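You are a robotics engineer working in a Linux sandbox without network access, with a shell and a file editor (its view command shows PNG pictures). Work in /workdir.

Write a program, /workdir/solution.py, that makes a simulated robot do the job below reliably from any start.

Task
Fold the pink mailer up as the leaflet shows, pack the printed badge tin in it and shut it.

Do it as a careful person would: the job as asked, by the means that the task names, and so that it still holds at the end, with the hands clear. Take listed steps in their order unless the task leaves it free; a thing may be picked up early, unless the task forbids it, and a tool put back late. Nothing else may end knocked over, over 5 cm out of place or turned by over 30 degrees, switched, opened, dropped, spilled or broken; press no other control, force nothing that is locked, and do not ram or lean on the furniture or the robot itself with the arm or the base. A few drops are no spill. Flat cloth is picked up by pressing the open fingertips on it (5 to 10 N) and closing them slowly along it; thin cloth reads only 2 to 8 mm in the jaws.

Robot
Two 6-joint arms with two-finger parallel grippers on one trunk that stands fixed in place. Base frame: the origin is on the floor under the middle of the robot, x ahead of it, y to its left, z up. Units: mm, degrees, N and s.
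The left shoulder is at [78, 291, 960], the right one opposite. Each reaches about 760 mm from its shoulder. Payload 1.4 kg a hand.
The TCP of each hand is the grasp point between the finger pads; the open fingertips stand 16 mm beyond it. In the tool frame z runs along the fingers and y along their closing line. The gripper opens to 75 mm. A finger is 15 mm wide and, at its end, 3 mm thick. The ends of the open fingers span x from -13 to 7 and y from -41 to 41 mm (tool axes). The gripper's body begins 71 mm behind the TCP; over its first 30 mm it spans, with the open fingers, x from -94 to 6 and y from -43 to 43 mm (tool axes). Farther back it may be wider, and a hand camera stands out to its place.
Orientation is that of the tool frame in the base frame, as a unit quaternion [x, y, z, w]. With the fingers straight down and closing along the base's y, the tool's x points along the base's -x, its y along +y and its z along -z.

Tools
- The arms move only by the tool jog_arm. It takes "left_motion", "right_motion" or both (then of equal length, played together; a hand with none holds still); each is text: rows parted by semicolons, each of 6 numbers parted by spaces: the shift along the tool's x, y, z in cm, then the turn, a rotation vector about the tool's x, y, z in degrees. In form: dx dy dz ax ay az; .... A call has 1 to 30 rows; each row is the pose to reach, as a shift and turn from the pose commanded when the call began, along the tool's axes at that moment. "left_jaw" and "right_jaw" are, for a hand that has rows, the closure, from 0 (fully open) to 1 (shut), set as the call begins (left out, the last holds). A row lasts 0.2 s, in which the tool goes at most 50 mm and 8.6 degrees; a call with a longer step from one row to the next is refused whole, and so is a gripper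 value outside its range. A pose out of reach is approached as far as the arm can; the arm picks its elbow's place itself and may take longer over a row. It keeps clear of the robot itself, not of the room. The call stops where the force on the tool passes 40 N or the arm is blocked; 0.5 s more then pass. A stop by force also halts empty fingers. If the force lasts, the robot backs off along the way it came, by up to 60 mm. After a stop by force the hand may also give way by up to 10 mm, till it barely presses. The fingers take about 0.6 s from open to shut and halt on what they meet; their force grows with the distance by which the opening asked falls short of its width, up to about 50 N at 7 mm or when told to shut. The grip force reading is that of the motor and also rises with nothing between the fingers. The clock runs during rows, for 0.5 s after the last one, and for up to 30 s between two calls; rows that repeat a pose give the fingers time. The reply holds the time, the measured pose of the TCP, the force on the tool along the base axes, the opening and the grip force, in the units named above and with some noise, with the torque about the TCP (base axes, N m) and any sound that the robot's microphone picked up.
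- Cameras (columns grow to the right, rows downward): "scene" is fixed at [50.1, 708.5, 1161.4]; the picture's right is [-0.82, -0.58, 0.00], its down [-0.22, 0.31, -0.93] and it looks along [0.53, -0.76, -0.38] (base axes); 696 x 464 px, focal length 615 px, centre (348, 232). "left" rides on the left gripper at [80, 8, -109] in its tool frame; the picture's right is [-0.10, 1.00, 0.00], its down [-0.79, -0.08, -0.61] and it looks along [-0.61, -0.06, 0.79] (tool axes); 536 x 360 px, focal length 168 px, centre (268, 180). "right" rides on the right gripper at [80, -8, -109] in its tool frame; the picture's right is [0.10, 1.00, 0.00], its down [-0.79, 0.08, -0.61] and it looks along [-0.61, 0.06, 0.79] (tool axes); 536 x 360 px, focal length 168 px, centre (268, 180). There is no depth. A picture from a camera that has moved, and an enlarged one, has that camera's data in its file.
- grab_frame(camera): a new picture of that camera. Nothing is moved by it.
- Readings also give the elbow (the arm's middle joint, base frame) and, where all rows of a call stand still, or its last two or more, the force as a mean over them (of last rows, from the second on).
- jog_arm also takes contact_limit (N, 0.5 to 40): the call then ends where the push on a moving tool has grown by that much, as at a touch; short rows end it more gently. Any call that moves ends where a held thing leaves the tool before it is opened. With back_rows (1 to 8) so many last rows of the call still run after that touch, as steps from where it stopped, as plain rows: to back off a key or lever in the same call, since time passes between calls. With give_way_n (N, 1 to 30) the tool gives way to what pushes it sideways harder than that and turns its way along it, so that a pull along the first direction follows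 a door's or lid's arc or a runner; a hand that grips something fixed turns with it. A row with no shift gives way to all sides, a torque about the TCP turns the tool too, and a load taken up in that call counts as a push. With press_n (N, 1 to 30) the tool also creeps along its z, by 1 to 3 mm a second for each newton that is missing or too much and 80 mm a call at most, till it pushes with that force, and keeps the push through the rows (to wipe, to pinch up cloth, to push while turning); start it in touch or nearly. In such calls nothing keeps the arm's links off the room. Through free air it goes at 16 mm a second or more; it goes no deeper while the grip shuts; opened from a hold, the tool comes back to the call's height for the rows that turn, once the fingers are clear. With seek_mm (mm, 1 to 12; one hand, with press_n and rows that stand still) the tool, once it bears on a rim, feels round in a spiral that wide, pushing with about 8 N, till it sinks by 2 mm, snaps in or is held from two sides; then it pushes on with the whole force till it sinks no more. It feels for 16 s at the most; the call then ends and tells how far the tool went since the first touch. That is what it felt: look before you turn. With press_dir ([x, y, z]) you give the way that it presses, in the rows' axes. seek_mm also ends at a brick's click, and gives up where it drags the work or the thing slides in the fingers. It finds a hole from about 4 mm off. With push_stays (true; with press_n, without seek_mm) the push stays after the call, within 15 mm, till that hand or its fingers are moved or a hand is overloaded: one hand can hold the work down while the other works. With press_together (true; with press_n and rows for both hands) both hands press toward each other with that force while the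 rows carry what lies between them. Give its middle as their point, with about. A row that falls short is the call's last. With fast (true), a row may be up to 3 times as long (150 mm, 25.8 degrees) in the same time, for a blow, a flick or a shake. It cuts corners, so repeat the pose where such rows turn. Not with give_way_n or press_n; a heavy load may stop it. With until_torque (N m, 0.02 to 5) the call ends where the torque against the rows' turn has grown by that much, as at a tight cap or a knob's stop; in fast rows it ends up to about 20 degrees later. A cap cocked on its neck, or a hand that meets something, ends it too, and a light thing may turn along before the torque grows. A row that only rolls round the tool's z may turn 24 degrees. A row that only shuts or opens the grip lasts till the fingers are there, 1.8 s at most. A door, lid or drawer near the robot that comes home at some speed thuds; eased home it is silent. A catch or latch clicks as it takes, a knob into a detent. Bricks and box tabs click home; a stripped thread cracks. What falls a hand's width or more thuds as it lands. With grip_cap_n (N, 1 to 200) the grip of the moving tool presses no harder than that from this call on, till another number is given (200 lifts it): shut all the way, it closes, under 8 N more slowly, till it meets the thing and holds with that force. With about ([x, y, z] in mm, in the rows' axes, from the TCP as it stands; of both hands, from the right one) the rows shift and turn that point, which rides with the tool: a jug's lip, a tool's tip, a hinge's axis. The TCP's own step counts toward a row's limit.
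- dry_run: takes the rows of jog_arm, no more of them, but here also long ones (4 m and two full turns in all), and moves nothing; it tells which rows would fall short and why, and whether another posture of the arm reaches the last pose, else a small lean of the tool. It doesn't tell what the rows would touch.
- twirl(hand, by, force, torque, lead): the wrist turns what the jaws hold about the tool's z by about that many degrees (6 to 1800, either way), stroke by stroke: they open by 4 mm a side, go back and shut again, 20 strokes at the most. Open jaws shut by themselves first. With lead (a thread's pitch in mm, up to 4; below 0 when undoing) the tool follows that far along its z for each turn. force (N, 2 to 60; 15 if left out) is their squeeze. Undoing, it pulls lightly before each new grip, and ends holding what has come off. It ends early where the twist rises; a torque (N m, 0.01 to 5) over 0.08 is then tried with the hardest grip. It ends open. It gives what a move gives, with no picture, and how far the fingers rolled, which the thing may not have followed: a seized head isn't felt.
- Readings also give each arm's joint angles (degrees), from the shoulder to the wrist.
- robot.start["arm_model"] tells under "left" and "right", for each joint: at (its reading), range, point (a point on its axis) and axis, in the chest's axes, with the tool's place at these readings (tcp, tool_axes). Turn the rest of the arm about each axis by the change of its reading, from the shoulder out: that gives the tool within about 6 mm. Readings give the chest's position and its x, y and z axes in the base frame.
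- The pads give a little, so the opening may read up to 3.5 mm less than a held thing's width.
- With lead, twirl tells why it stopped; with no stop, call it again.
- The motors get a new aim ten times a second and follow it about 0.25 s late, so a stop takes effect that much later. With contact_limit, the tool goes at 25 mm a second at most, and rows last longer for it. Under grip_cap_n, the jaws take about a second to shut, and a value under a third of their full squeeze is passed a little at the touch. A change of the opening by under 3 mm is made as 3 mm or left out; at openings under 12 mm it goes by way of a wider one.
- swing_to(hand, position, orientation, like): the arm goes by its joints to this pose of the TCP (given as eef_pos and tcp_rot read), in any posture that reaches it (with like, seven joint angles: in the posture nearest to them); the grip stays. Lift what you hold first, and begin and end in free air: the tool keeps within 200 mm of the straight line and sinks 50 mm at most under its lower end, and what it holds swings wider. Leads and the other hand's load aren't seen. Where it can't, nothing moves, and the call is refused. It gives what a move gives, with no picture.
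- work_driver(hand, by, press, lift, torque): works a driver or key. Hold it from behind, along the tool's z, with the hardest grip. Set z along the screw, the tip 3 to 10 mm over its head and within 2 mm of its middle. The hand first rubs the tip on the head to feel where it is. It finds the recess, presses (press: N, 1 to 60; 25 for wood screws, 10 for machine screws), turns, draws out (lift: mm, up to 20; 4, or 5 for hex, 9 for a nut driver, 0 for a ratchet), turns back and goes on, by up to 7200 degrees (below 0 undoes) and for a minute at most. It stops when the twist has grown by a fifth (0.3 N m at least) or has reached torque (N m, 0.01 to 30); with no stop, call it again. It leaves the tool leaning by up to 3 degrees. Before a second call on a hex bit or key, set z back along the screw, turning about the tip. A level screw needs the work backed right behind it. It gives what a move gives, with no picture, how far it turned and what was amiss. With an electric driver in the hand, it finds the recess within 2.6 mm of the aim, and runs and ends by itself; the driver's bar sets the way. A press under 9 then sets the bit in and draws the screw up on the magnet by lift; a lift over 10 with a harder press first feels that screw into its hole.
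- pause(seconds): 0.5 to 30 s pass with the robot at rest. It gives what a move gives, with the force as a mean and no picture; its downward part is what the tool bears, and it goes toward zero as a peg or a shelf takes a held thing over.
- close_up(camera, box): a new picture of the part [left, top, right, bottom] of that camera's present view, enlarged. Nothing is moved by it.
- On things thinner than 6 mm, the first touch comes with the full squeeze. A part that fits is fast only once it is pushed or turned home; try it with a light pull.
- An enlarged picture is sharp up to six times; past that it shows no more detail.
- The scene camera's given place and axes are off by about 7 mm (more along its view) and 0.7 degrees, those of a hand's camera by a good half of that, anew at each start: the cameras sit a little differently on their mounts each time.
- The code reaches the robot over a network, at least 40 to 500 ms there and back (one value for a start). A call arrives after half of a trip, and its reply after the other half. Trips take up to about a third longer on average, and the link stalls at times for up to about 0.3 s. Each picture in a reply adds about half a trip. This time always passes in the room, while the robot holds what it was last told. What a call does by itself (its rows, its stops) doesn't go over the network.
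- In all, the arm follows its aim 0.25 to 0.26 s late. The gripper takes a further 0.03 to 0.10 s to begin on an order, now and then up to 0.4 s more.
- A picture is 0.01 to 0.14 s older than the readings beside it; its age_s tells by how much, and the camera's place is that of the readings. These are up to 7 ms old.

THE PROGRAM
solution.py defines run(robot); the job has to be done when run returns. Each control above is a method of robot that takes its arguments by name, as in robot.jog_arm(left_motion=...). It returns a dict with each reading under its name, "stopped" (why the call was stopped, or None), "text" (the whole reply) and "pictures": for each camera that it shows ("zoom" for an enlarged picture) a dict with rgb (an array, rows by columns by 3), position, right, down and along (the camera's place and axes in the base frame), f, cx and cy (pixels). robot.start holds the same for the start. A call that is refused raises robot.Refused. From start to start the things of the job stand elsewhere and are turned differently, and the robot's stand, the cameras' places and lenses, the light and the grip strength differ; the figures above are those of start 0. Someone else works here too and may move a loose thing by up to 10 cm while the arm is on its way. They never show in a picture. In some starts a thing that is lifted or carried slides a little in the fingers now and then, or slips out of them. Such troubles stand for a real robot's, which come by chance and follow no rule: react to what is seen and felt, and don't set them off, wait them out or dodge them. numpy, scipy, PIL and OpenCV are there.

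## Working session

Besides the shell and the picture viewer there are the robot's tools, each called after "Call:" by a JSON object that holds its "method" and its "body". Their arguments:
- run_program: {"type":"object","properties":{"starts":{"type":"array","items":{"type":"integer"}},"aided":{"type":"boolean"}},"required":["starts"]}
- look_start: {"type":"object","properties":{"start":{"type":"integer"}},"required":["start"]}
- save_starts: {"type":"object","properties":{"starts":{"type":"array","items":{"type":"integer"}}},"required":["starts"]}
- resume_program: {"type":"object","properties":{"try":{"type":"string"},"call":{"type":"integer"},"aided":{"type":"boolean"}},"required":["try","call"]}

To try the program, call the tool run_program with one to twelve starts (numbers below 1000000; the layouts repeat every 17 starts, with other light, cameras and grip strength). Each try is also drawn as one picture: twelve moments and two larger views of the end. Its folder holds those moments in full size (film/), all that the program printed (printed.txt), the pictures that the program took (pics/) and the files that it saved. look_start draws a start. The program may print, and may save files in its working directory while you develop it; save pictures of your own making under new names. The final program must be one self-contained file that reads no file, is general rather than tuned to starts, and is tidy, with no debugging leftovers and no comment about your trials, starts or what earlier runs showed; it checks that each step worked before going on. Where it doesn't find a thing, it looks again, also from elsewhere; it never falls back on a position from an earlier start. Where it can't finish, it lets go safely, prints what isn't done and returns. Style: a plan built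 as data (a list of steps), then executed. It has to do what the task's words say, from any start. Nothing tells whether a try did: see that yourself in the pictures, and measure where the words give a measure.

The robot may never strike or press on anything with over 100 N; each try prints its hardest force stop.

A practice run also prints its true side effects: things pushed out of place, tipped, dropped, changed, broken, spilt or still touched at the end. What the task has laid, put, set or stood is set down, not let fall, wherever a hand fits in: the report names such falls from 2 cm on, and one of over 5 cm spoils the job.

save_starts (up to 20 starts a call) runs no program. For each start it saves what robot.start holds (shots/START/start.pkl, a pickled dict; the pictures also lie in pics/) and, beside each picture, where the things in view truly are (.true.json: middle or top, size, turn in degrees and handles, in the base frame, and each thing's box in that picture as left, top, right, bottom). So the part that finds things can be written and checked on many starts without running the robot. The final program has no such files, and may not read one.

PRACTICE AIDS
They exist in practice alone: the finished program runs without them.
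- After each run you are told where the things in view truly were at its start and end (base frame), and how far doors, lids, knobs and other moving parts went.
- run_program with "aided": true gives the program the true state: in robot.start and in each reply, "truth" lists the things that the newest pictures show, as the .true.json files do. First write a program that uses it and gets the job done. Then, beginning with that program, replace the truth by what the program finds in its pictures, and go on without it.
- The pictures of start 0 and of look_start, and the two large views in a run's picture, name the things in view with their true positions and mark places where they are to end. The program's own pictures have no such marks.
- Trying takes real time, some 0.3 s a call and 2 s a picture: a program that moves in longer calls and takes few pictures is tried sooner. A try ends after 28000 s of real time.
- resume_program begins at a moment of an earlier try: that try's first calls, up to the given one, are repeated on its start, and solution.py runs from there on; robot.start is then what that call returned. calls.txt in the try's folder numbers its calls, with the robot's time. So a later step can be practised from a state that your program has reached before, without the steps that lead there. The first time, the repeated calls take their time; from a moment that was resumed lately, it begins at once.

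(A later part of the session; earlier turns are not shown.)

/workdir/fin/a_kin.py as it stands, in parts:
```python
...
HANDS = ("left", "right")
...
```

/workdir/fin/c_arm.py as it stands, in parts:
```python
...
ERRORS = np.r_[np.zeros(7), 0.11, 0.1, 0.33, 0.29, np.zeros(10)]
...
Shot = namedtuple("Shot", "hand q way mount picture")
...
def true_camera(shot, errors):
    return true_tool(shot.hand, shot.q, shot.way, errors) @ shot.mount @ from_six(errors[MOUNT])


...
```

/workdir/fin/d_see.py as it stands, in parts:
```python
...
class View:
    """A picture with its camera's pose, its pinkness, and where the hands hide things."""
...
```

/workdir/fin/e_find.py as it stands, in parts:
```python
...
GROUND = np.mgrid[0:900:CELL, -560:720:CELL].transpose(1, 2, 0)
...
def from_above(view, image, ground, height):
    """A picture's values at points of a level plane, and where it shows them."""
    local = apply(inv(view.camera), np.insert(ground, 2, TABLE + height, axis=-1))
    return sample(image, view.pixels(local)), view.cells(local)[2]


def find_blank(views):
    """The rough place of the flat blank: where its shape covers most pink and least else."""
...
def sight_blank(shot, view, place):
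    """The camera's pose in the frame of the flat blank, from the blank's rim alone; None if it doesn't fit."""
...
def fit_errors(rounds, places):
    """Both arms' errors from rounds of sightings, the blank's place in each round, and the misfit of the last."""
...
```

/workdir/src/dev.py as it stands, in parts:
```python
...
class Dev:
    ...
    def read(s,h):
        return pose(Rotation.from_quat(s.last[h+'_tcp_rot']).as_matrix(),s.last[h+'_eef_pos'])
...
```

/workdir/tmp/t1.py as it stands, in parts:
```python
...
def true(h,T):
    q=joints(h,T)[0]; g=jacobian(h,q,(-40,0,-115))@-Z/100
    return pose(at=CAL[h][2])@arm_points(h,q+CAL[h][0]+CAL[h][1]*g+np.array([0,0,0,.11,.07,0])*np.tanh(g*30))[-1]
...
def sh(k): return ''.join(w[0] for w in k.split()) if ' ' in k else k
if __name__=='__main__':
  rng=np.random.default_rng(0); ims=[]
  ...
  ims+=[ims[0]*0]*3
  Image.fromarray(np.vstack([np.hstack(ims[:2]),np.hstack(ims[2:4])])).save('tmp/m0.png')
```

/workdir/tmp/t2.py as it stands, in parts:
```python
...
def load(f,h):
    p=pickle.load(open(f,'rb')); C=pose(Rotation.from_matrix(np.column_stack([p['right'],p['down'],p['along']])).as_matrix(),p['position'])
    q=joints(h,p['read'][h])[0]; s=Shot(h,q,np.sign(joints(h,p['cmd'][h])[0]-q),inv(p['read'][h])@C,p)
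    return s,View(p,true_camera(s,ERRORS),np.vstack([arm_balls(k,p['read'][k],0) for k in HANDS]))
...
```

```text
truly, at the end (base frame, mm): pink mailer middle [353.0, 272.0, 741.0], turned -94.0 degrees; printed badge tin middle [410.0, -36.0, 752.0], turned -76.0 degrees; pink mailer inside top [357.0, 272.0, 743.0], turned -94.0 degrees; pink mailer back wall middle [436.0, 266.0, 741.0], turned to -0.0 degrees (shut 90.0, open 0.0); pink mailer front wall middle [270.0, 278.0, 741.0], turned to 0.0 degrees (shut 90.0, open 0.0); pink mailer left outer wall middle [362.0, 392.0, 741.0], turned to -0.0 degrees (shut 90.0, open 0.0); pink mailer right outer wall middle [344.0, 153.0, 741.0], turned to -0.0 degrees (shut 90.0, open 0.0); pink mailer left back ear middle [443.0, 381.0, 741.0], turned to 0.0 degrees (shut 90.0, open 0.0); pink mailer right back ear middle [426.0, 152.0, 741.0], turned to 0.0 degrees (shut 90.0, open 0.0); pink mailer left wall top middle [364.0, 422.0, 741.0], turned to 0.0 degrees (shut 90.0, open 0.0); pink mailer left front ear middle [280.0, 393.0, 741.0], turned to -0.0 degrees (shut 90.0, open 0.0); pink mailer lid middle [517.0, 260.0, 741.0], turned to -0.0 degrees (shut 90.0, open 0.0); pink mailer right front ear middle [263.0, 164.0, 741.0], turned to -0.0 degrees (shut 90.0, open 0.0); pink mailer right wall top middle [342.0, 123.0, 741.0], turned to 0.0 degrees (shut 90.0, open 0.0); pink mailer left inner wall middle [366.0, 451.0, 741.0], turned to 0.0 degrees (shut 90.0, open 0.0); pink mailer left lid wing middle [525.0, 361.0, 741.0], turned to 0.0 degrees (shut 90.0, open 0.0)
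truly, parts that move: pink mailer left front ear turns from 90 (shut) to 0 (open) degrees: -0 at the start, -0 to -0 on the way, -0 at the end; pink mailer front wall turns from 90 (shut) to 0 (open) degrees: 0 at the start, 0 to 0 on the way, 0 at the end; pink mailer left outer wall turns from 90 (shut) to 0 (open) degrees: -0 at the start, -0 to -0 on the way, -0 at the end; pink mailer left wall top turns from 90 (shut) to 0 (open) degrees: 0 at the start, 0 to 0 on the way, 0 at the end; pink mailer left inner wall turns from 90 (shut) to 0 (open) degrees: 0 at the start, 0 to 0 on the way, 0 at the end; pink mailer right front ear turns from 90 (shut) to 0 (open) degrees: -0 at the start, -0 to -0 on the way, -0 at the end; pink mailer left back ear turns from 90 (shut) to 0 (open) degrees: 0 at the start, 0 to 0 on the way, 0 at the end; pink mailer back wall turns from 90 (shut) to 0 (open) degrees: -0 at the start, -0 to -0 on the way, -0 at the end

start 6: the program ran to its end; ended at 26 s after 20 calls; force stops 0; side effects: none; picture: runs/048_start6/film.png
truly, at the start (base frame, mm): pink mailer middle [455.0, 126.0, 741.0], turned -94.0 degrees; printed badge tin middle [486.0, -176.0, 752.0], turned 115.0 degrees; pink mailer inside top [459.0, 126.0, 743.0], turned -94.0 degrees; pink mailer front wall middle [372.0, 131.0, 741.0], turned to 0.0 degrees (shut 90.0, open 0.0); pink mailer left front ear middle [381.0, 245.0, 741.0], turned to -0.0 degrees (shut 90.0, open 0.0); pink mailer left outer wall middle [462.0, 246.0, 741.0], turned to -0.0 degrees (shut 90.0, open 0.0); pink mailer right front ear middle [366.0, 17.0, 741.0], turned to -0.0 degrees (shut 90.0, open 0.0); pink mailer left wall top middle [464.0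, 276.0, 741.0], turned to 0.0 degrees (shut 90.0, open 0.0); pink mailer left inner wall middle [466.0, 305.0, 741.0], turned to 0.0 degrees (shut 90.0, open 0.0); pink mailer right outer wall middle [447.0, 6.0, 741.0], turned to -0.0 degrees (shut 90.0, open 0.0); pink mailer back wall middle [538.0, 121.0, 741.0], turned to -0.0 degrees (shut 90.0, open 0.0); pink mailer left back ear middle [544.0, 235.0, 741.0], turned to 0.0 degrees (shut 90.0, open 0.0); pink mailer right wall top middle [445.0, -24.0, 741.0], turned to 0.0 degrees (shut 90.0, open 0.0); pink mailer right inner wall middle [444.0, -53.0, 741.0], turned to 0.0 degrees (shut 90.0, open 0.0); pink mailer right back ear middle [529.0, 6.0, 741.0], turned to 0.0 degrees (shut 90.0, open 0.0); pink mailer lid middle [619.0, 116.0, 741.0], turned to -0.0 degrees (shut 90.0, open 0.0)
truly, at the end (base frame, mm): pink mailer middle [455.0, 126.0, 741.0], turned -94.0 degrees; printed badge tin middle [486.0, -176.0, 752.0], turned 115.0 degrees; pink mailer left front ear middle [381.0, 245.0, 741.0], turned to -0.0 degrees (shut 90.0, open 0.0); pink mailer left wall top middle [464.0, 276.0, 741.0], turned to 0.0 degrees (shut 90.0, open 0.0); pink mailer left outer wall middle [462.0, 246.0, 741.0], turned to -0.0 degrees (shut 90.0, open 0.0); pink mailer left inner wall middle [466.0, 305.0, 741.0], turned to 0.0 degrees (shut 90.0, open 0.0); pink mailer right inner wall middle [444.0, -53.0, 741.0], turned to 0.0 degrees (shut 90.0, open 0.0); pink mailer right wall top middle [445.0, -24.0, 741.0], turned to 0.0 degrees (shut 90.0, open 0.0); pink mailer front wall middle [372.0, 131.0, 741.0], turned to 0.0 degrees (shut 90.0, open 0.0); pink mailer right front ear middle [366.0, 17.0, 741.0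], turned to -0.0 degrees (shut 90.0, open 0.0); pink mailer right outer wall middle [447.0, 6.0, 741.0], turned to -0.0 degrees (shut 90.0, open 0.0); pink mailer left back ear middle [544.0, 235.0, 741.0], turned to 0.0 degrees (shut 90.0, open 0.0); pink mailer right back ear middle [529.0, 6.0, 741.0], turned to 0.0 degrees (shut 90.0, open 0.0); pink mailer back wall middle [538.0, 121.0, 741.0], turned to -0.0 degrees (shut 90.0, open 0.0); pink mailer left lid wing middle [627.0, 217.0, 741.0], turned to 0.0 degrees (shut 90.0, open 0.0); pink mailer right lid wing middle [614.0, 14.0, 741.0], turned to 0.0 degrees (shut 90.0, open 0.0)
truly, parts that move: pink mailer front wall turns from 90 (shut) to 0 (open) degrees: 0 at the start, 0 to 0 on the way, 0 at the end; pink mailer left front ear turns from 90 (shut) to 0 (open) degrees: -0 at the start, -0 to -0 on the way, -0 at the end; pink mailer left outer wall turns from 90 (shut) to 0 (open) degrees: -0 at the start, -0 to -0 on the way, -0 at the end; pink mailer right front ear turns from 90 (shut) to 0 (open) degrees: -0 at the start, -0 to -0 on the way, -0 at the end; pink mailer left wall top turns from 90 (shut) to 0 (open) degrees: 0 at the start, 0 to 0 on the way, 0 at the end; pink mailer left inner wall turns from 90 (shut) to 0 (open) degrees: 0 at the start, 0 to 0 on the way, 0 at the end; pink mailer right outer wall turns from 90 (shut) to 0 (open) degrees: -0 at the start, -0 to -0 on the way, -0 at the end; pink mailer back wall turns from 90 (shut) to 0 (open) degrees: -0 at the start, -0 to -0 on the way, -0 at the end

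start 7: the program ran to its end; ended at 22 s after 20 calls; force stops 0; side effects: none; picture: runs/048_start7/film.png
truly, at the start (base frame, mm): pink mailer middle [414.0, 132.0, 741.0], turned -99.0 degrees; printed badge tin middle [447.0, -219.0, 752.0], turned 117.0 degrees; pink mailer inside top [418.0, 131.0, 743.0], turned -99.0 degrees; pink mailer left front ear middle [350.0, 257.0, 741.0], turned to -0.0 degrees (shut 90.0, open 0.0); pink mailer front wall middle [332.0, 144.0, 741.0], turned to 0.0 degrees (shut 90.0, open 0.0); pink mailer left outer wall middle [432.0, 250.0, 741.0], turned to -0.0 degrees (shut 90.0, open 0.0); pink mailer left wall top middle [437.0, 280.0, 741.0], turned to 0.0 degrees (shut 90.0, open 0.0); pink mailer left inner wall middle [441.0, 309.0, 741.0], turned to 0.0 degrees (shut 90.0, open 0.0); pink mailer right front ear middle [316.0, 31.0, 741.0], turned to -0.0 degrees (shut 90.0, open 0.0); pink mailer right inner wall middle [387.0, -45.0, 741.0], turned to 0.0 degrees (shut 90.0, open 0.0); pink mailer left back ear middle [512.0, 233.0, 741.0], turned to 0.0 degrees (shut 90.0, open 0.0); pink mailer right wall top middle [391.0, -16.0, 741.0], turned to 0.0 degrees (shut 90.0, open 0.0); pink mailer back wall middle [496.0, 119.0, 741.0], turned to -0.0 degrees (shut 90.0, open 0.0); pink mailer right outer wall middle [396.0, 13.0, 741.0], turned to -0.0 degrees (shut 90.0, open 0.0); pink mailer right back ear middle [477.0, 6.0, 741.0], turned to 0.0 degrees (shut 90.0, open 0.0); pink mailer left lid wing middle [593.0, 207.0, 741.0], turned to 0.0 degrees (shut 90.0, open 0.0)
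truly, at the end (base frame, mm): pink mailer middle [414.0, 132.0, 741.0], turned -99.0 degrees; printed badge tin middle [447.0, -219.0, 752.0], turned 117.0 degrees; pink mailer inside top [418.0, 131.0, 743.0], turned -99.0 degrees; pink mailer left front ear middle [350.0, 257.0, 741.0], turned to -0.0 degrees (shut 90.0, open 0.0); pink mailer left wall top middle [437.0, 280.0, 741.0], turned to 0.0 degrees (shut 90.0, open 0.0); pink mailer left outer wall middle [432.0, 250.0, 741.0], turned to -0.0 degrees (shut 90.0, open 0.0); pink mailer left inner wall middle [441.0, 309.0, 741.0], turned to 0.0 degrees (shut 90.0, open 0.0); pink mailer right inner wall middle [387.0, -45.0, 741.0], turned to 0.0 degrees (shut 90.0, open 0.0); pink mailer right wall top middle [391.0, -16.0, 741.0], turned to 0.0 degrees (shut 90.0, open 0.0); pink mailer front wall middle [332.0, 144.0, 741.0], turned to 0.0 degrees (shut 90.0, open 0.0); pink mailer left back ear middle [512.0, 233.0, 741.0], turned to 0.0 degrees (shut 90.0, open 0.0); pink mailer right outer wall middle [396.0, 13.0, 741.0], turned to -0.0 degrees (shut 90.0, open 0.0); pink mailer right front ear middle [316.0, 31.0, 741.0], turned to -0.0 degrees (shut 90.0, open 0.0); pink mailer right back ear middle [477.0, 6.0, 741.0], turned to 0.0 degrees (shut 90.0, open 0.0); pink mailer back wall middle [496.0, 119.0, 741.0], turned to -0.0 degrees (shut 90.0, open 0.0); pink mailer left lid wing middle [593.0, 207.0, 741.0], turned to 0.0 degrees (shut 90.0, open 0.0)
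truly, parts that move: pink mailer left front ear turns from 90 (shut) to 0 (open) degrees: -0 at the start, -0 to -0 on the way, -0 at the end; pink mailer front wall turns from 90 (shut) to 0 (open) degrees: 0 at the start, 0 to 0 on the way, 0 at the end; pink mailer left outer wall turns from 90 (shut) to 0 (open) degrees: -0 at the start, -0 to -0 on the way, -0 at the end; pink mailer left wall top turns from 90 (shut) to 0 (open) degrees: 0 at the start, 0 to 0 on the way, 0 at the end; pink mailer left inner wall turns from 90 (shut) to 0 (open) degrees: 0 at the start, 0 to 0 on the way, 0 at the end; pink mailer right front ear turns from 90 (shut) to 0 (open) degrees: -0 at the start, -0 to -0 on the way, -0 at the end; pink mailer right inner wall turns from 90 (shut) to 0 (open) degrees: 0 at the start, 0 to 0 on the way, 0 at the end; pink mailer left back ear turns from 90 (shut) to 0 (open) degrees: 0 at the start, 0 to 0 on the way, 0 at the end

start 8: the program ran to its end; ended at 19 s after 20 calls; force stops 0; side effects: none; picture: runs/048_start8/film.png
truly, at the start (base frame, mm): pink mailer middle [373.0, 115.0, 741.0], turned -54.0 degrees; printed badge tin middle [403.0, -208.0, 752.0], turned 65.0 degrees; pink mailer inside top [376.0, 118.0, 743.0], turned -54.0 degrees; pink mailer left outer wall middle [302.0, 212.0, 741.0], turned to -0.0 degrees (shut 90.0, open 0.0); pink mailer left back ear middle [371.0, 256.0, 741.0], turned to 0.0 degrees (shut 90.0, open 0.0); pink mailer left wall top middle [284.0, 236.0, 741.0], turned to 0.0 degrees (shut 90.0, open 0.0); pink mailer back wall middle [440.0, 164.0, 741.0], turned to -0.0 degrees (shut 90.0, open 0.0); pink mailer right front ear middle [375.0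, -25.0, 741.0], turned to -0.0 degrees (shut 90.0, open 0.0); pink mailer left front ear middle [239.0, 159.0, 741.0], turned to -0.0 degrees (shut 90.0, open 0.0); pink mailer front wall middle [306.0, 66.0, 741.0], turned to 0.0 degrees (shut 90.0, open 0.0); pink mailer left inner wall middle [267.0, 260.0, 741.0], turned to 0.0 degrees (shut 90.0, open 0.0); pink mailer left lid wing middle [447.0, 295.0, 741.0], turned to 0.0 degrees (shut 90.0, open 0.0); pink mailer lid middle [506.0, 213.0, 741.0], turned to -0.0 degrees (shut 90.0, open 0.0); pink mailer right wall top middle [462.0, -6.0, 741.0], turned to 0.0 degrees (shut 90.0, open 0.0); pink mailer right outer wall middle [444.0, 18.0, 741.0], turned to -0.0 degrees (shut 90.0, open 0.0); pink mailer right inner wall middle [479.0, -29.0, 741.0], turned to 0.0 degrees (shut 90.0, open 0.0)
truly, at the end (base frame, mm): pink mailer middle [373.0, 115.0, 741.0], turned -54.0 degrees; printed badge tin middle [403.0, -208.0, 752.0], turned 65.0 degrees; pink mailer inside top [376.0, 118.0, 743.0], turned -54.0 degrees; pink mailer left back ear middle [371.0, 256.0, 741.0], turned to 0.0 degrees (shut 90.0, open 0.0); pink mailer left lid wing middle [447.0, 295.0, 741.0], turned to 0.0 degrees (shut 90.0, open 0.0); pink mailer left outer wall middle [302.0, 212.0, 741.0], turned to -0.0 degrees (shut 90.0, open 0.0); pink mailer left wall top middle [284.0, 236.0, 741.0], turned to 0.0 degrees (shut 90.0, open 0.0); pink mailer left inner wall middle [267.0, 260.0, 741.0], turned to 0.0 degrees (shut 90.0, open 0.0); pink mailer right front ear middle [375.0, -25.0, 741.0], turned to -0.0 degrees (shut 90.0, open 0.0); pink mailer back wall middle [440.0, 164.0, 741.0], turned to -0.0 degrees (shut 90.0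, open 0.0); pink mailer lid middle [506.0, 213.0, 741.0], turned to -0.0 degrees (shut 90.0, open 0.0); pink mailer right inner wall middle [479.0, -29.0, 741.0], turned to 0.0 degrees (shut 90.0, open 0.0); pink mailer right wall top middle [462.0, -6.0, 741.0], turned to 0.0 degrees (shut 90.0, open 0.0); pink mailer right outer wall middle [444.0, 18.0, 741.0], turned to -0.0 degrees (shut 90.0, open 0.0); pink mailer left front ear middle [239.0, 159.0, 741.0], turned to -0.0 degrees (shut 90.0, open 0.0); pink mailer tuck flap middle [568.0, 258.0, 741.0], turned to -0.0 degrees (shut 90.0, open 0.0)
truly, parts that move: pink mailer left outer wall turns from 90 (shut) to 0 (open) degrees: -0 at the start, -0 to -0 on the way, -0 at the end; pink mailer left back ear turns from 90 (shut) to 0 (open) degrees: 0 at the start, 0 to 0 on the way, 0 at the end; pink mailer left wall top turns from 90 (shut) to 0 (open) degrees: 0 at the start, 0 to 0 on the way, 0 at the end; pink mailer back wall turns from 90 (shut) to 0 (open) degrees: -0 at the start, -0 to -0 on the way, -0 at the end; pink mailer right front ear turns from 90 (shut) to 0 (open) degrees: -0 at the start, -0 to -0 on the way, -0 at the end; pink mailer left front ear turns from 90 (shut) to 0 (open) degrees: -0 at the start, -0 to -0 on the way, -0 at the end; pink mailer front wall turns from 90 (shut) to 0 (open) degrees: 0 at the start, 0 to 0 on the way, 0 at the end; pink mailer left inner wall turns from 90 (shut) to 0 (open) degrees: 0 at the start, 0 to 0 on the way, 0 at the end

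start 9: the program ran to its end; ended at 28 s after 20 calls; force stops 0; side effects: none; picture: runs/048_start9/film.png
truly, at the start (base frame, mm): pink mailer middle [460.0, 217.0, 741.0], turned -99.0 degrees; printed badge tin middle [510.0, -37.0, 752.0], turned -32.0 degrees; pink mailer inside top [463.0, 216.0, 743.0], turned -99.0 degrees; pink mailer front wall middle [378.0, 230.0, 741.0], turned to 0.0 degrees (shut 90.0, open 0.0); pink mailer left front ear middle [397.0, 343.0, 741.0], turned to -0.0 degrees (shut 90.0, open 0.0); pink mailer right front ear middle [360.0, 117.0, 741.0], turned to -0.0 degrees (shut 90.0, open 0.0); pink mailer left outer wall middle [479.0, 336.0, 741.0], turned to -0.0 degrees (shut 90.0, open 0.0); pink mailer right outer wall middle [440.0, 99.0, 741.0], turned to -0.0 degrees (shut 90.0, open 0.0); pink mailer left wall top middle [484.0, 365.0, 741.0], turned to 0.0 degrees (shut 90.0, open 0.0); pink mailer right wall top middle [435.0, 69.0, 741.0], turned to 0.0 degrees (shut 90.0, open 0.0); pink mailer left inner wall middle [488.0, 394.0, 741.0], turned to 0.0 degrees (shut 90.0, open 0.0); pink mailer back wall middle [542.0, 204.0, 741.0], turned to -0.0 degrees (shut 90.0, open 0.0); pink mailer right inner wall middle [431.0, 40.0, 741.0], turned to 0.0 degrees (shut 90.0, open 0.0); pink mailer left back ear middle [559.0, 317.0, 741.0], turned to 0.0 degrees (shut 90.0, open 0.0); pink mailer right back ear middle [522.0, 91.0, 741.0], turned to 0.0 degrees (shut 90.0, open 0.0); pink mailer lid middle [622.0, 191.0, 741.0], turned to -0.0 degrees (shut 90.0, open 0.0)
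truly, at the end (base frame, mm): pink mailer middle [460.0, 217.0, 741.0], turned -99.0 degrees; printed badge tin middle [510.0, -37.0, 752.0], turned -32.0 degrees; pink mailer inside top [463.0, 216.0, 743.0], turned -99.0 degrees; pink mailer front wall middle [378.0, 230.0, 741.0], turned to 0.0 degrees (shut 90.0, open 0.0); pink mailer left front ear middle [397.0, 343.0, 741.0], turned to -0.0 degrees (shut 90.0, open 0.0); pink mailer left outer wall middle [479.0, 336.0, 741.0], turned to -0.0 degrees (shut 90.0, open 0.0); pink mailer left wall top middle [484.0, 365.0, 741.0], turned to 0.0 degrees (shut 90.0, open 0.0); pink mailer right front ear middle [360.0, 117.0, 741.0], turned to -0.0 degrees (shut 90.0, open 0.0); pink mailer left inner wall middle [488.0, 394.0, 741.0], turned to 0.0 degrees (shut 90.0, open 0.0); pink mailer back wall middle [542.0, 204.0, 741.0], turned to -0.0 degrees (shut 90.0, open 0.0); pink mailer right inner wall middle [431.0, 40.0, 741.0], turned to 0.0 degrees (shut 90.0, open 0.0); pink mailer right outer wall middle [440.0, 99.0, 741.0], turned to -0.0 degrees (shut 90.0, open 0.0); pink mailer left back ear middle [559.0, 317.0, 741.0], turned to 0.0 degrees (shut 90.0, open 0.0); pink mailer right wall top middle [435.0, 69.0, 741.0], turned to 0.0 degrees (shut 90.0, open 0.0); pink mailer right back ear middle [522.0, 91.0, 741.0], turned to 0.0 degrees (shut 90.0, open 0.0); pink mailer lid middle [622.0, 191.0, 741.0], turned to -0.0 degrees (shut 90.0, open 0.0)
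truly, parts that move: pink mailer front wall turns from 90 (shut) to 0 (open) degrees: 0 at the start, 0 to 0 on the way, 0 at the end; pink mailer left front ear turns from 90 (shut) to 0 (open) degrees: -0 at the start, -0 to -0 on the way, -0 at the end; pink mailer right front ear turns from 90 (shut) to 0 (open) degrees: -0 at the start, -0 to -0 on the way, -0 at the end; pink mailer left outer wall turns from 90 (shut) to 0 (open) degrees: -0 at the start, -0 to -0 on the way, -0 at the end; pink mailer right outer wall turns from 90 (shut) to 0 (open) degrees: -0 at the start, -0 to -0 on the way, -0 at the end; pink mailer left wall top turns from 90 (shut) to 0 (open) degrees: 0 at the start, 0 to 0 on the way, 0 at the end; pink mailer right wall top turns from 90 (shut) to 0 (open) degrees: 0 at the start, 0 to 0 on the way, 0 at the end; pink mailer left inner wall turns from 90 (shut) to 0 (open) degrees: 0 at the start, 0 to 0 on the way, 0 at the end

start 11: the program ran to its end; ended at 22 s after 20 calls; force stops 0; side effects: none; picture: runs/048_start11/film.png
truly, at the start (base frame, mm): pink mailer middle [480.0, 286.0, 741.0], turned 61.0 degrees; printed badge tin middle [523.0, -117.0, 752.0], turned -58.0 degrees; pink mailer inside top [477.0, 288.0, 743.0], turned 61.0 degrees; pink mailer tuck flap middle [268.0, 403.0, 741.0], turned to -0.0 degrees (shut 90.0, open 0.0); pink mailer right lid wing middle [384.0, 455.0, 741.0], turned to 0.0 degrees (shut 90.0, open 0.0); pink mailer lid middle [336.0, 366.0, 741.0], turned to -0.0 degrees (shut 90.0, open 0.0); pink mailer right back ear middle [464.0, 426.0, 741.0], turned to 0.0 degrees (shut 90.0, open 0.0); small yellow t-shirt middle [447.0, 858.0, 775.0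], its own corners (two of the hem, then the upper outer ends) [[369.0, 851.0, 745.0], [441.0, 861.0, 745.0], [498.0, 757.0, 745.0], [393.0, 933.0, 745.0]], the middle of its top edge [532.0, 834.0, 749.0], 21% lying open; pink mailer back wall middle [407.0, 326.0, 741.0], turned to -0.0 degrees (shut 90.0, open 0.0); pink mailer left lid wing middle [286.0, 278.0, 741.0], turned to 0.0 degrees (shut 90.0, open 0.0); pink mailer right wall top middle [553.0, 417.0, 741.0], turned to 0.0 degrees (shut 90.0, open 0.0); pink mailer right inner wall middle [567.0, 443.0, 741.0], turned to 0.0 degrees (shut 90.0, open 0.0); pink mailer right outer wall middle [538.0, 391.0, 741.0], turned to -0.0 degrees (shut 90.0, open 0.0); shirt tote middle [552.0, 845.0, 770.0], turned -90.0 degrees; pink mailer left back ear middle [353.0, 225.0, 741.0], turned to 0.0 degrees (shut 90.0, open 0.0)
truly, at the end (base frame, mm): pink mailer middle [480.0, 286.0, 741.0], turned 61.0 degrees; printed badge tin middle [523.0, -117.0, 752.0], turned -58.0 degrees; pink mailer inside top [477.0, 288.0, 743.0], turned 61.0 degrees; pink mailer left back ear middle [353.0, 225.0, 741.0], turned to 0.0 degrees (shut 90.0, open 0.0); pink mailer back wall middle [407.0, 326.0, 741.0], turned to -0.0 degrees (shut 90.0, open 0.0); pink mailer left lid wing middle [286.0, 278.0, 741.0], turned to 0.0 degrees (shut 90.0, open 0.0); pink mailer lid middle [336.0, 366.0, 741.0], turned to -0.0 degrees (shut 90.0, open 0.0); pink mailer left outer wall middle [422.0, 181.0, 741.0], turned to -0.0 degrees (shut 90.0, open 0.0); pink mailer left wall top middle [408.0, 155.0, 741.0], turned to 0.0 degrees (shut 90.0, open 0.0); pink mailer left inner wall middle [394.0, 129.0, 741.0], turned to 0.0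 degrees (shut 90.0, open 0.0); pink mailer tuck flap middle [268.0, 403.0, 741.0], turned to -0.0 degrees (shut 90.0, open 0.0); pink mailer right back ear middle [464.0, 426.0, 741.0], turned to 0.0 degrees (shut 90.0, open 0.0); pink mailer right lid wing middle [384.0, 455.0, 741.0], turned to 0.0 degrees (shut 90.0, open 0.0); pink mailer left front ear middle [496.0, 146.0, 741.0], turned to -0.0 degrees (shut 90.0, open 0.0); pink mailer front wall middle [553.0, 246.0, 741.0], turned to 0.0 degrees (shut 90.0, open 0.0); pink mailer right outer wall middle [538.0, 391.0, 741.0], turned to -0.0 degrees (shut 90.0, open 0.0)
truly, parts that move: pink mailer tuck flap turns from 90 (shut) to 0 (open) degrees: -0 at the start, -0 to -0 on the way, -0 at the end; pink mailer right lid wing turns from 90 (shut) to 0 (open) degrees: 0 at the start, 0 to 0 on the way, 0 at the end; pink mailer lid turns from 90 (shut) to 0 (open) degrees: -0 at the start, -0 to -0 on the way, -0 at the end; pink mailer right back ear turns from 90 (shut) to 0 (open) degrees: 0 at the start, 0 to 0 on the way, 0 at the end; pink mailer back wall turns from 90 (shut) to 0 (open) degrees: -0 at the start, -0 to -0 on the way, -0 at the end; pink mailer left lid wing turns from 90 (shut) to 0 (open) degrees: 0 at the start, 0 to 0 on the way, 0 at the end; pink mailer right wall top turns from 90 (shut) to 0 (open) degrees: 0 at the start, 0 to 0 on the way, 0 at the end; pink mailer right inner wall turns from 90 (shut) to 0 (open) degrees: 0 at the start, 0 to 0 on the way, 0 at the end

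start 12: the program ran to its end; ended at 20 s after 20 calls; force stops 0; side effects: none; picture: runs/048_start12/film.png
truly, at the start (base frame, mm): pink mailer middle [409.0, 108.0, 741.0], turned -116.0 degrees; printed badge tin middle [450.0, -115.0, 752.0], turned 138.0 degrees; pink mailer inside top [413.0, 106.0, 743.0], turned -116.0 degrees; pink mailer right inner wall middle [331.0, -53.0, 741.0], turned to 0.0 degrees (shut 90.0, open 0.0); pink mailer right wall top middle [344.0, -27.0, 741.0], turned to 0.0 degrees (shut 90.0, open 0.0); pink mailer right outer wall middle [357.0, 0.0, 741.0], turned to -0.0 degrees (shut 90.0, open 0.0); pink mailer right back ear middle [433.0, -31.0, 741.0], turned to 0.0 degrees (shut 90.0, open 0.0); pink mailer right front ear middle [286.0, 40.0, 741.0], turned to -0.0 degrees (shut 90.0, open 0.0); pink mailer front wall middle [335.0, 144.0, 741.0], turned to 0.0 degrees (shut 90.0, open 0.0); pink mailer left front ear middle [386.0, 247.0, 741.0], turned to -0.0 degrees (shut 90.0, open 0.0); pink mailer right lid wing middle [514.0, -56.0, 741.0], turned to 0.0 degrees (shut 90.0, open 0.0); pink mailer back wall middle [484.0, 71.0, 741.0], turned to -0.0 degrees (shut 90.0, open 0.0); pink mailer left outer wall middle [462.0, 216.0, 741.0], turned to -0.0 degrees (shut 90.0, open 0.0); pink mailer left wall top middle [475.0, 243.0, 741.0], turned to 0.0 degrees (shut 90.0, open 0.0); pink mailer left inner wall middle [488.0, 269.0, 741.0], turned to 0.0 degrees (shut 90.0, open 0.0); pink mailer lid middle [557.0, 36.0, 741.0], turned to -0.0 degrees (shut 90.0, open 0.0)
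truly, at the end (base frame, mm): pink mailer middle [409.0, 108.0, 741.0], turned -116.0 degrees; printed badge tin middle [450.0, -115.0, 752.0], turned 138.0 degrees; pink mailer inside top [413.0, 106.0, 743.0], turned -116.0 degrees; pink mailer left front ear middle [386.0, 247.0, 741.0], turned to -0.0 degrees (shut 90.0, open 0.0); pink mailer right inner wall middle [331.0, -53.0, 741.0], turned to 0.0 degrees (shut 90.0, open 0.0); pink mailer left wall top middle [475.0, 243.0, 741.0], turned to 0.0 degrees (shut 90.0, open 0.0); pink mailer right wall top middle [344.0, -27.0, 741.0], turned to 0.0 degrees (shut 90.0, open 0.0); pink mailer left outer wall middle [462.0, 216.0, 741.0], turned to -0.0 degrees (shut 90.0, open 0.0); pink mailer left inner wall middle [488.0, 269.0, 741.0], turned to 0.0 degrees (shut 90.0, open 0.0); pink mailer right back ear middle [433.0, -31.0, 741.0], turned to 0.0 degrees (shut 90.0, open 0.0); pink mailer right outer wall middle [357.0, 0.0, 741.0], turned to -0.0 degrees (shut 90.0, open 0.0); pink mailer front wall middle [335.0, 144.0, 741.0], turned to 0.0 degrees (shut 90.0, open 0.0); pink mailer right lid wing middle [514.0, -56.0, 741.0], turned to 0.0 degrees (shut 90.0, open 0.0); pink mailer right front ear middle [286.0, 40.0, 741.0], turned to -0.0 degrees (shut 90.0, open 0.0); pink mailer left back ear middle [533.0, 175.0, 741.0], turned to 0.0 degrees (shut 90.0, open 0.0); pink mailer back wall middle [484.0, 71.0, 741.0], turned to -0.0 degrees (shut 90.0, open 0.0)
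truly, parts that move: pink mailer right inner wall turns from 90 (shut) to 0 (open) degrees: 0 at the start, 0 to 0 on the way, 0 at the end; pink mailer right wall top turns from 90 (shut) to 0 (open) degrees: 0 at the start, 0 to 0 on the way, 0 at the end; pink mailer right outer wall turns from 90 (shut) to 0 (open) degrees: -0 at the start, -0 to -0 on the way, -0 at the end; pink mailer right back ear turns from 90 (shut) to 0 (open) degrees: 0 at the start, 0 to 0 on the way, 0 at the end; pink mailer right front ear turns from 90 (shut) to 0 (open) degrees: -0 at the start, -0 to -0 on the way, -0 at the end; pink mailer front wall turns from 90 (shut) to 0 (open) degrees: 0 at the start, 0 to 0 on the way, 0 at the end; pink mailer left front ear turns from 90 (shut) to 0 (open) degrees: -0 at the start, -0 to -0 on the way, -0 at the end; pink mailer right lid wing turns from 90 (shut) to 0 (open) degrees: 0 at the start, 0 to 0 on the way, 0 at the end
```

```bash
cd /workdir; ls runs | tail -13
```

```text
047_start10
048_start0
048_start1
048_start11
048_start12
048_start2
048_start3
048_start4
048_start5
048_start6
048_start7
048_start8
048_start9
```

```bash
cd /workdir; stat -c '%y %n' runs/048_start{0,1,2,3,12}/survey.pkl | cut -c12-19,36-; cat > tmp/t4.py <<'E'
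import glob,pickle,time,sys,json
from PIL import Image
exec(''.join(open(f).read() for f in sorted(glob.glob('fin/[a-f]_*.py'))))
np.set_printoptions(precision=2,suppress=True,linewidth=220)
def loadsurvey(i,show=False):
    D=[(Shot(*s),b,e) for s,b,e in pickle.load(open(f'runs/048_start{i}/survey.pkl','rb'))]
    V=[View(s.picture,true_camera(s,ERRORS),b) for s,b,e in D]; pl=find_blank(V)
    S=[sight_blank(s,v,pl) for (s,b,e),v in zip(D,V)]; bad=[k for k,s in enumerate(S) if not s]
    E,P,m=fit_errors([[s for s in S if s]],[pl])
    T={t['name']:t for c in ('scene','left','right') for t in json.load(open(f'shots/{i}/pics/000_{c}.true.json'))['things']}
    if show:
        t=T['pink mailer']; print(i,bad,P[0]-[*t['centre'][:2],t['yaw']],round(m,2),'track',np.sqrt((np.array([e for s,b,e in D])**2).mean(0)))
        for h in HANDS: print('   ',E[h][:6],E[h][7:11],E[h][12:15].round(1),E[h][15:18].round(1),E[h][18:])
    for (s,b,e),v in zip(D,V): v.camera=true_camera(s,E[s.hand])
    return V,P[0],T
IDS=[0,1,2,3,4,5,6,7,8,9,11,12]
if __name__=='__main__':
    ims=[]
    for i in IDS:
        V,P,T=loadsurvey(i,True); A=[]
        for v in V:
            c,sh=from_above(v,v.rgb,GROUND,0); A.append(np.where(sh[...,None],c,np.nan))
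        im=np.nan_to_num(np.nanmedian(A,0)).astype(np.uint8)[::-1,::-1].copy(); im=cv2.resize(im,None,fx=1.5,fy=1.5)
        for x in range(100,900,100):
            for y in range(-500,701,100): cv2.circle(im,(int((718-y)*1.5/4),int((898-x)*1.5/4)),2 if y==0 else 1,(255,0,0) if x==500 else (0,0,255),-1)
        cv2.putText(im,str(i),(5,20),0,.7,(255,255,0),2); ims.append(im)
    Image.fromarray(np.vstack([np.hstack(ims[k:k+4]) for k in (0,4,8)])).save('tmp/m0.png')
E
python3 -W ignore tmp/t4.py
```

```text
10:40:08 runs/048_start0/survey.pkl
10:39:53 runs/048_start1/survey.pkl
10:39:52 runs/048_start2/survey.pkl
10:40:10 runs/048_start3/survey.pkl
10:39:35 runs/048_start12/survey.pkl
0 [] [ 3.63 -2.25  0.06] 0.55 track [0.88 1.12 0.79 0.16 0.24 0.17]
    [-0.25 -0.58  0.16 -0.66 -0.2  -0.29] [0.11 0.12 0.33 0.18] [ 2.5 -2.2  0.5] [2.3 5.  0.8] [-0.05  0.31  0.15]
    [-0.07 -0.35 -0.28 -1.45  0.53 -0.21] [0.13 0.09 0.3  0.31] [-2.5  2.2  2.1] [-0.5 -1.6 -6.5] [-0.42 -0.08 -0.05]Traceback (most recent call last):
  File "/workdir/tmp/t4.py", line 20, in <module>
    V,P,T=loadsurvey(i,True); A=[]
          ~~~~~~~~~~^^^^^^^^
  File "/workdir/tmp/t4.py", line 9, in loadsurvey
    E,P,m=fit_errors([[s for s in S if s]],[pl])
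          ~~~~~~~~~~^^^^^^^^^^^^^^^^^^^^^^^^^^^^
  File "<string>", line 656, in fit_errors
    return func(*args, **kwargs)
    raise ValueError("Method 'lm' doesn't work when the number of "
                     "residuals is less than the number of variables.")
ValueError: Method 'lm' doesn't work when the number of residuals is less than the number of variables.
```

View /workdir/tmp/m0.png

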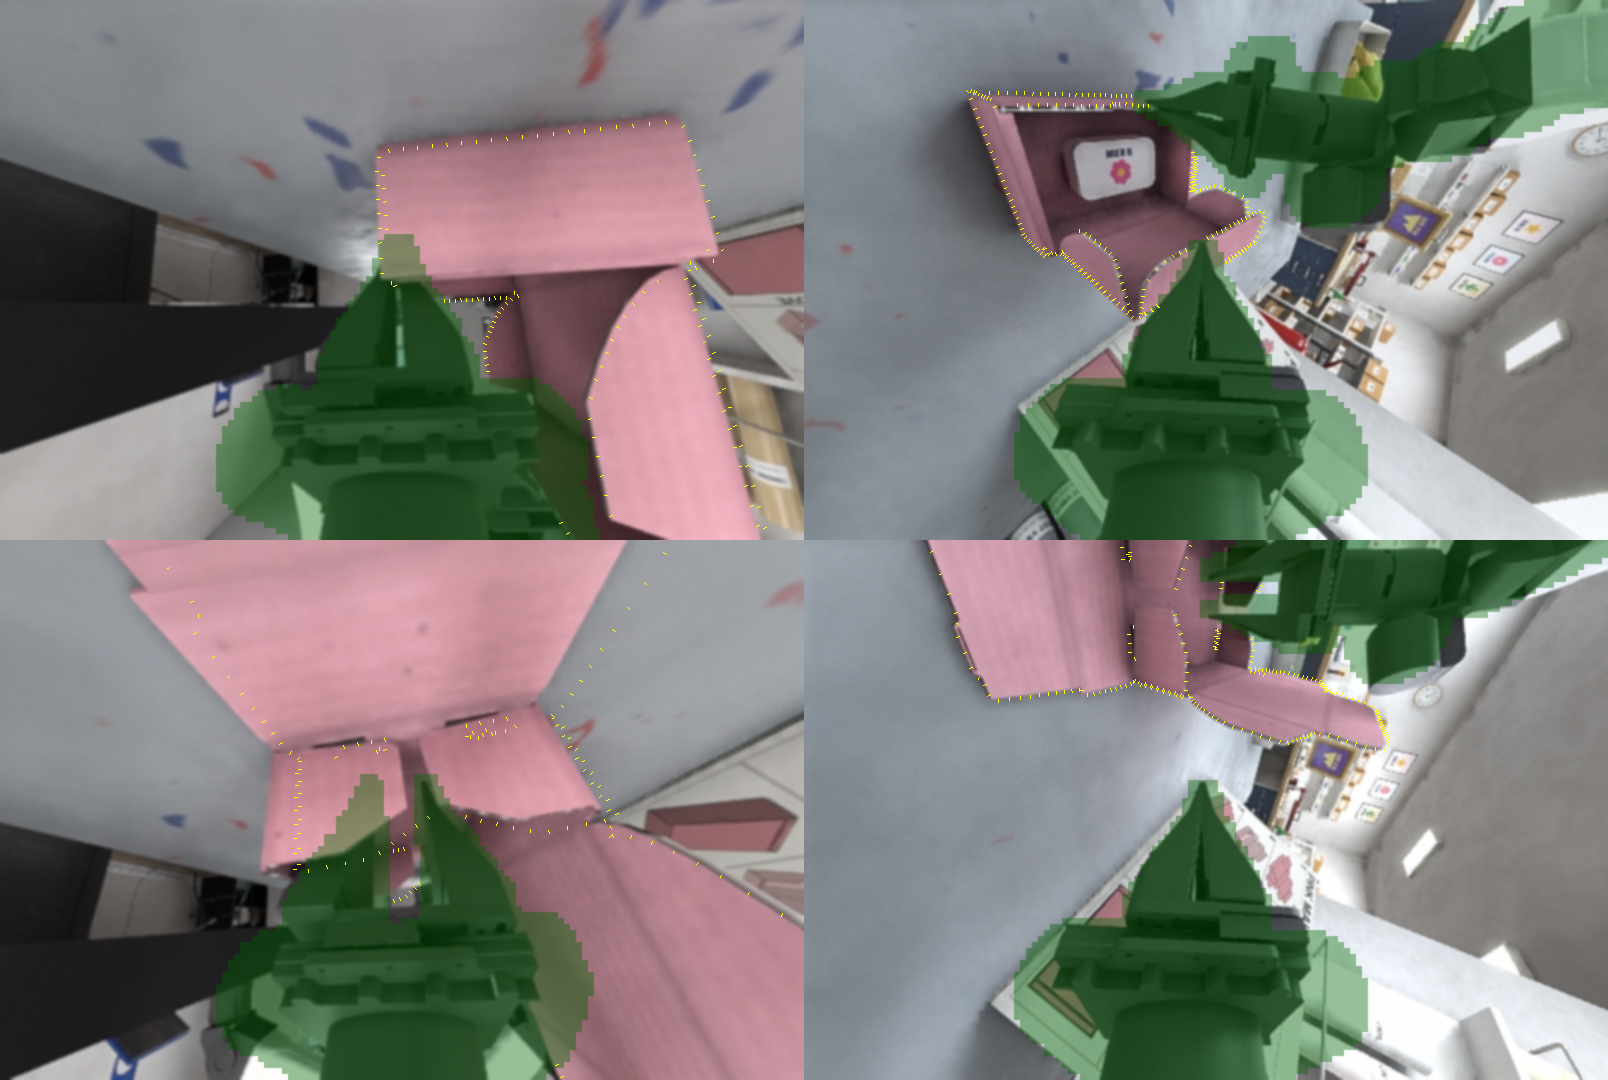

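```bash
cd /workdir; cat > tmp/t5.py <<'E'
exec(open('tmp/t4.py').read().split("IDS=")[0])
for i in (1,4,11,5):
    D=[(Shot(*s),b,e) for s,b,e in pickle.load(open(f'runs/048_start{i}/survey.pkl','rb'))]
    V=[View(s.picture,true_camera(s,ERRORS),b) for s,b,e in D]; print(i,find_blank(V))
    if i==1: ims=[cv2.resize(s.picture['rgb'],None,fx=.7,fy=.7) for s,b,e in D]; Image.fromarray(np.vstack([np.hstack(ims[k:k+4]) for k in (0,4,8)])).save('tmp/m0.png')
E
python3 tmp/t5.py
```

```text
1 [448. 420.  50.]
4 [360. 244.  34.]
11 [472. 280.  62.]
5 [344. 280. -94.]
```

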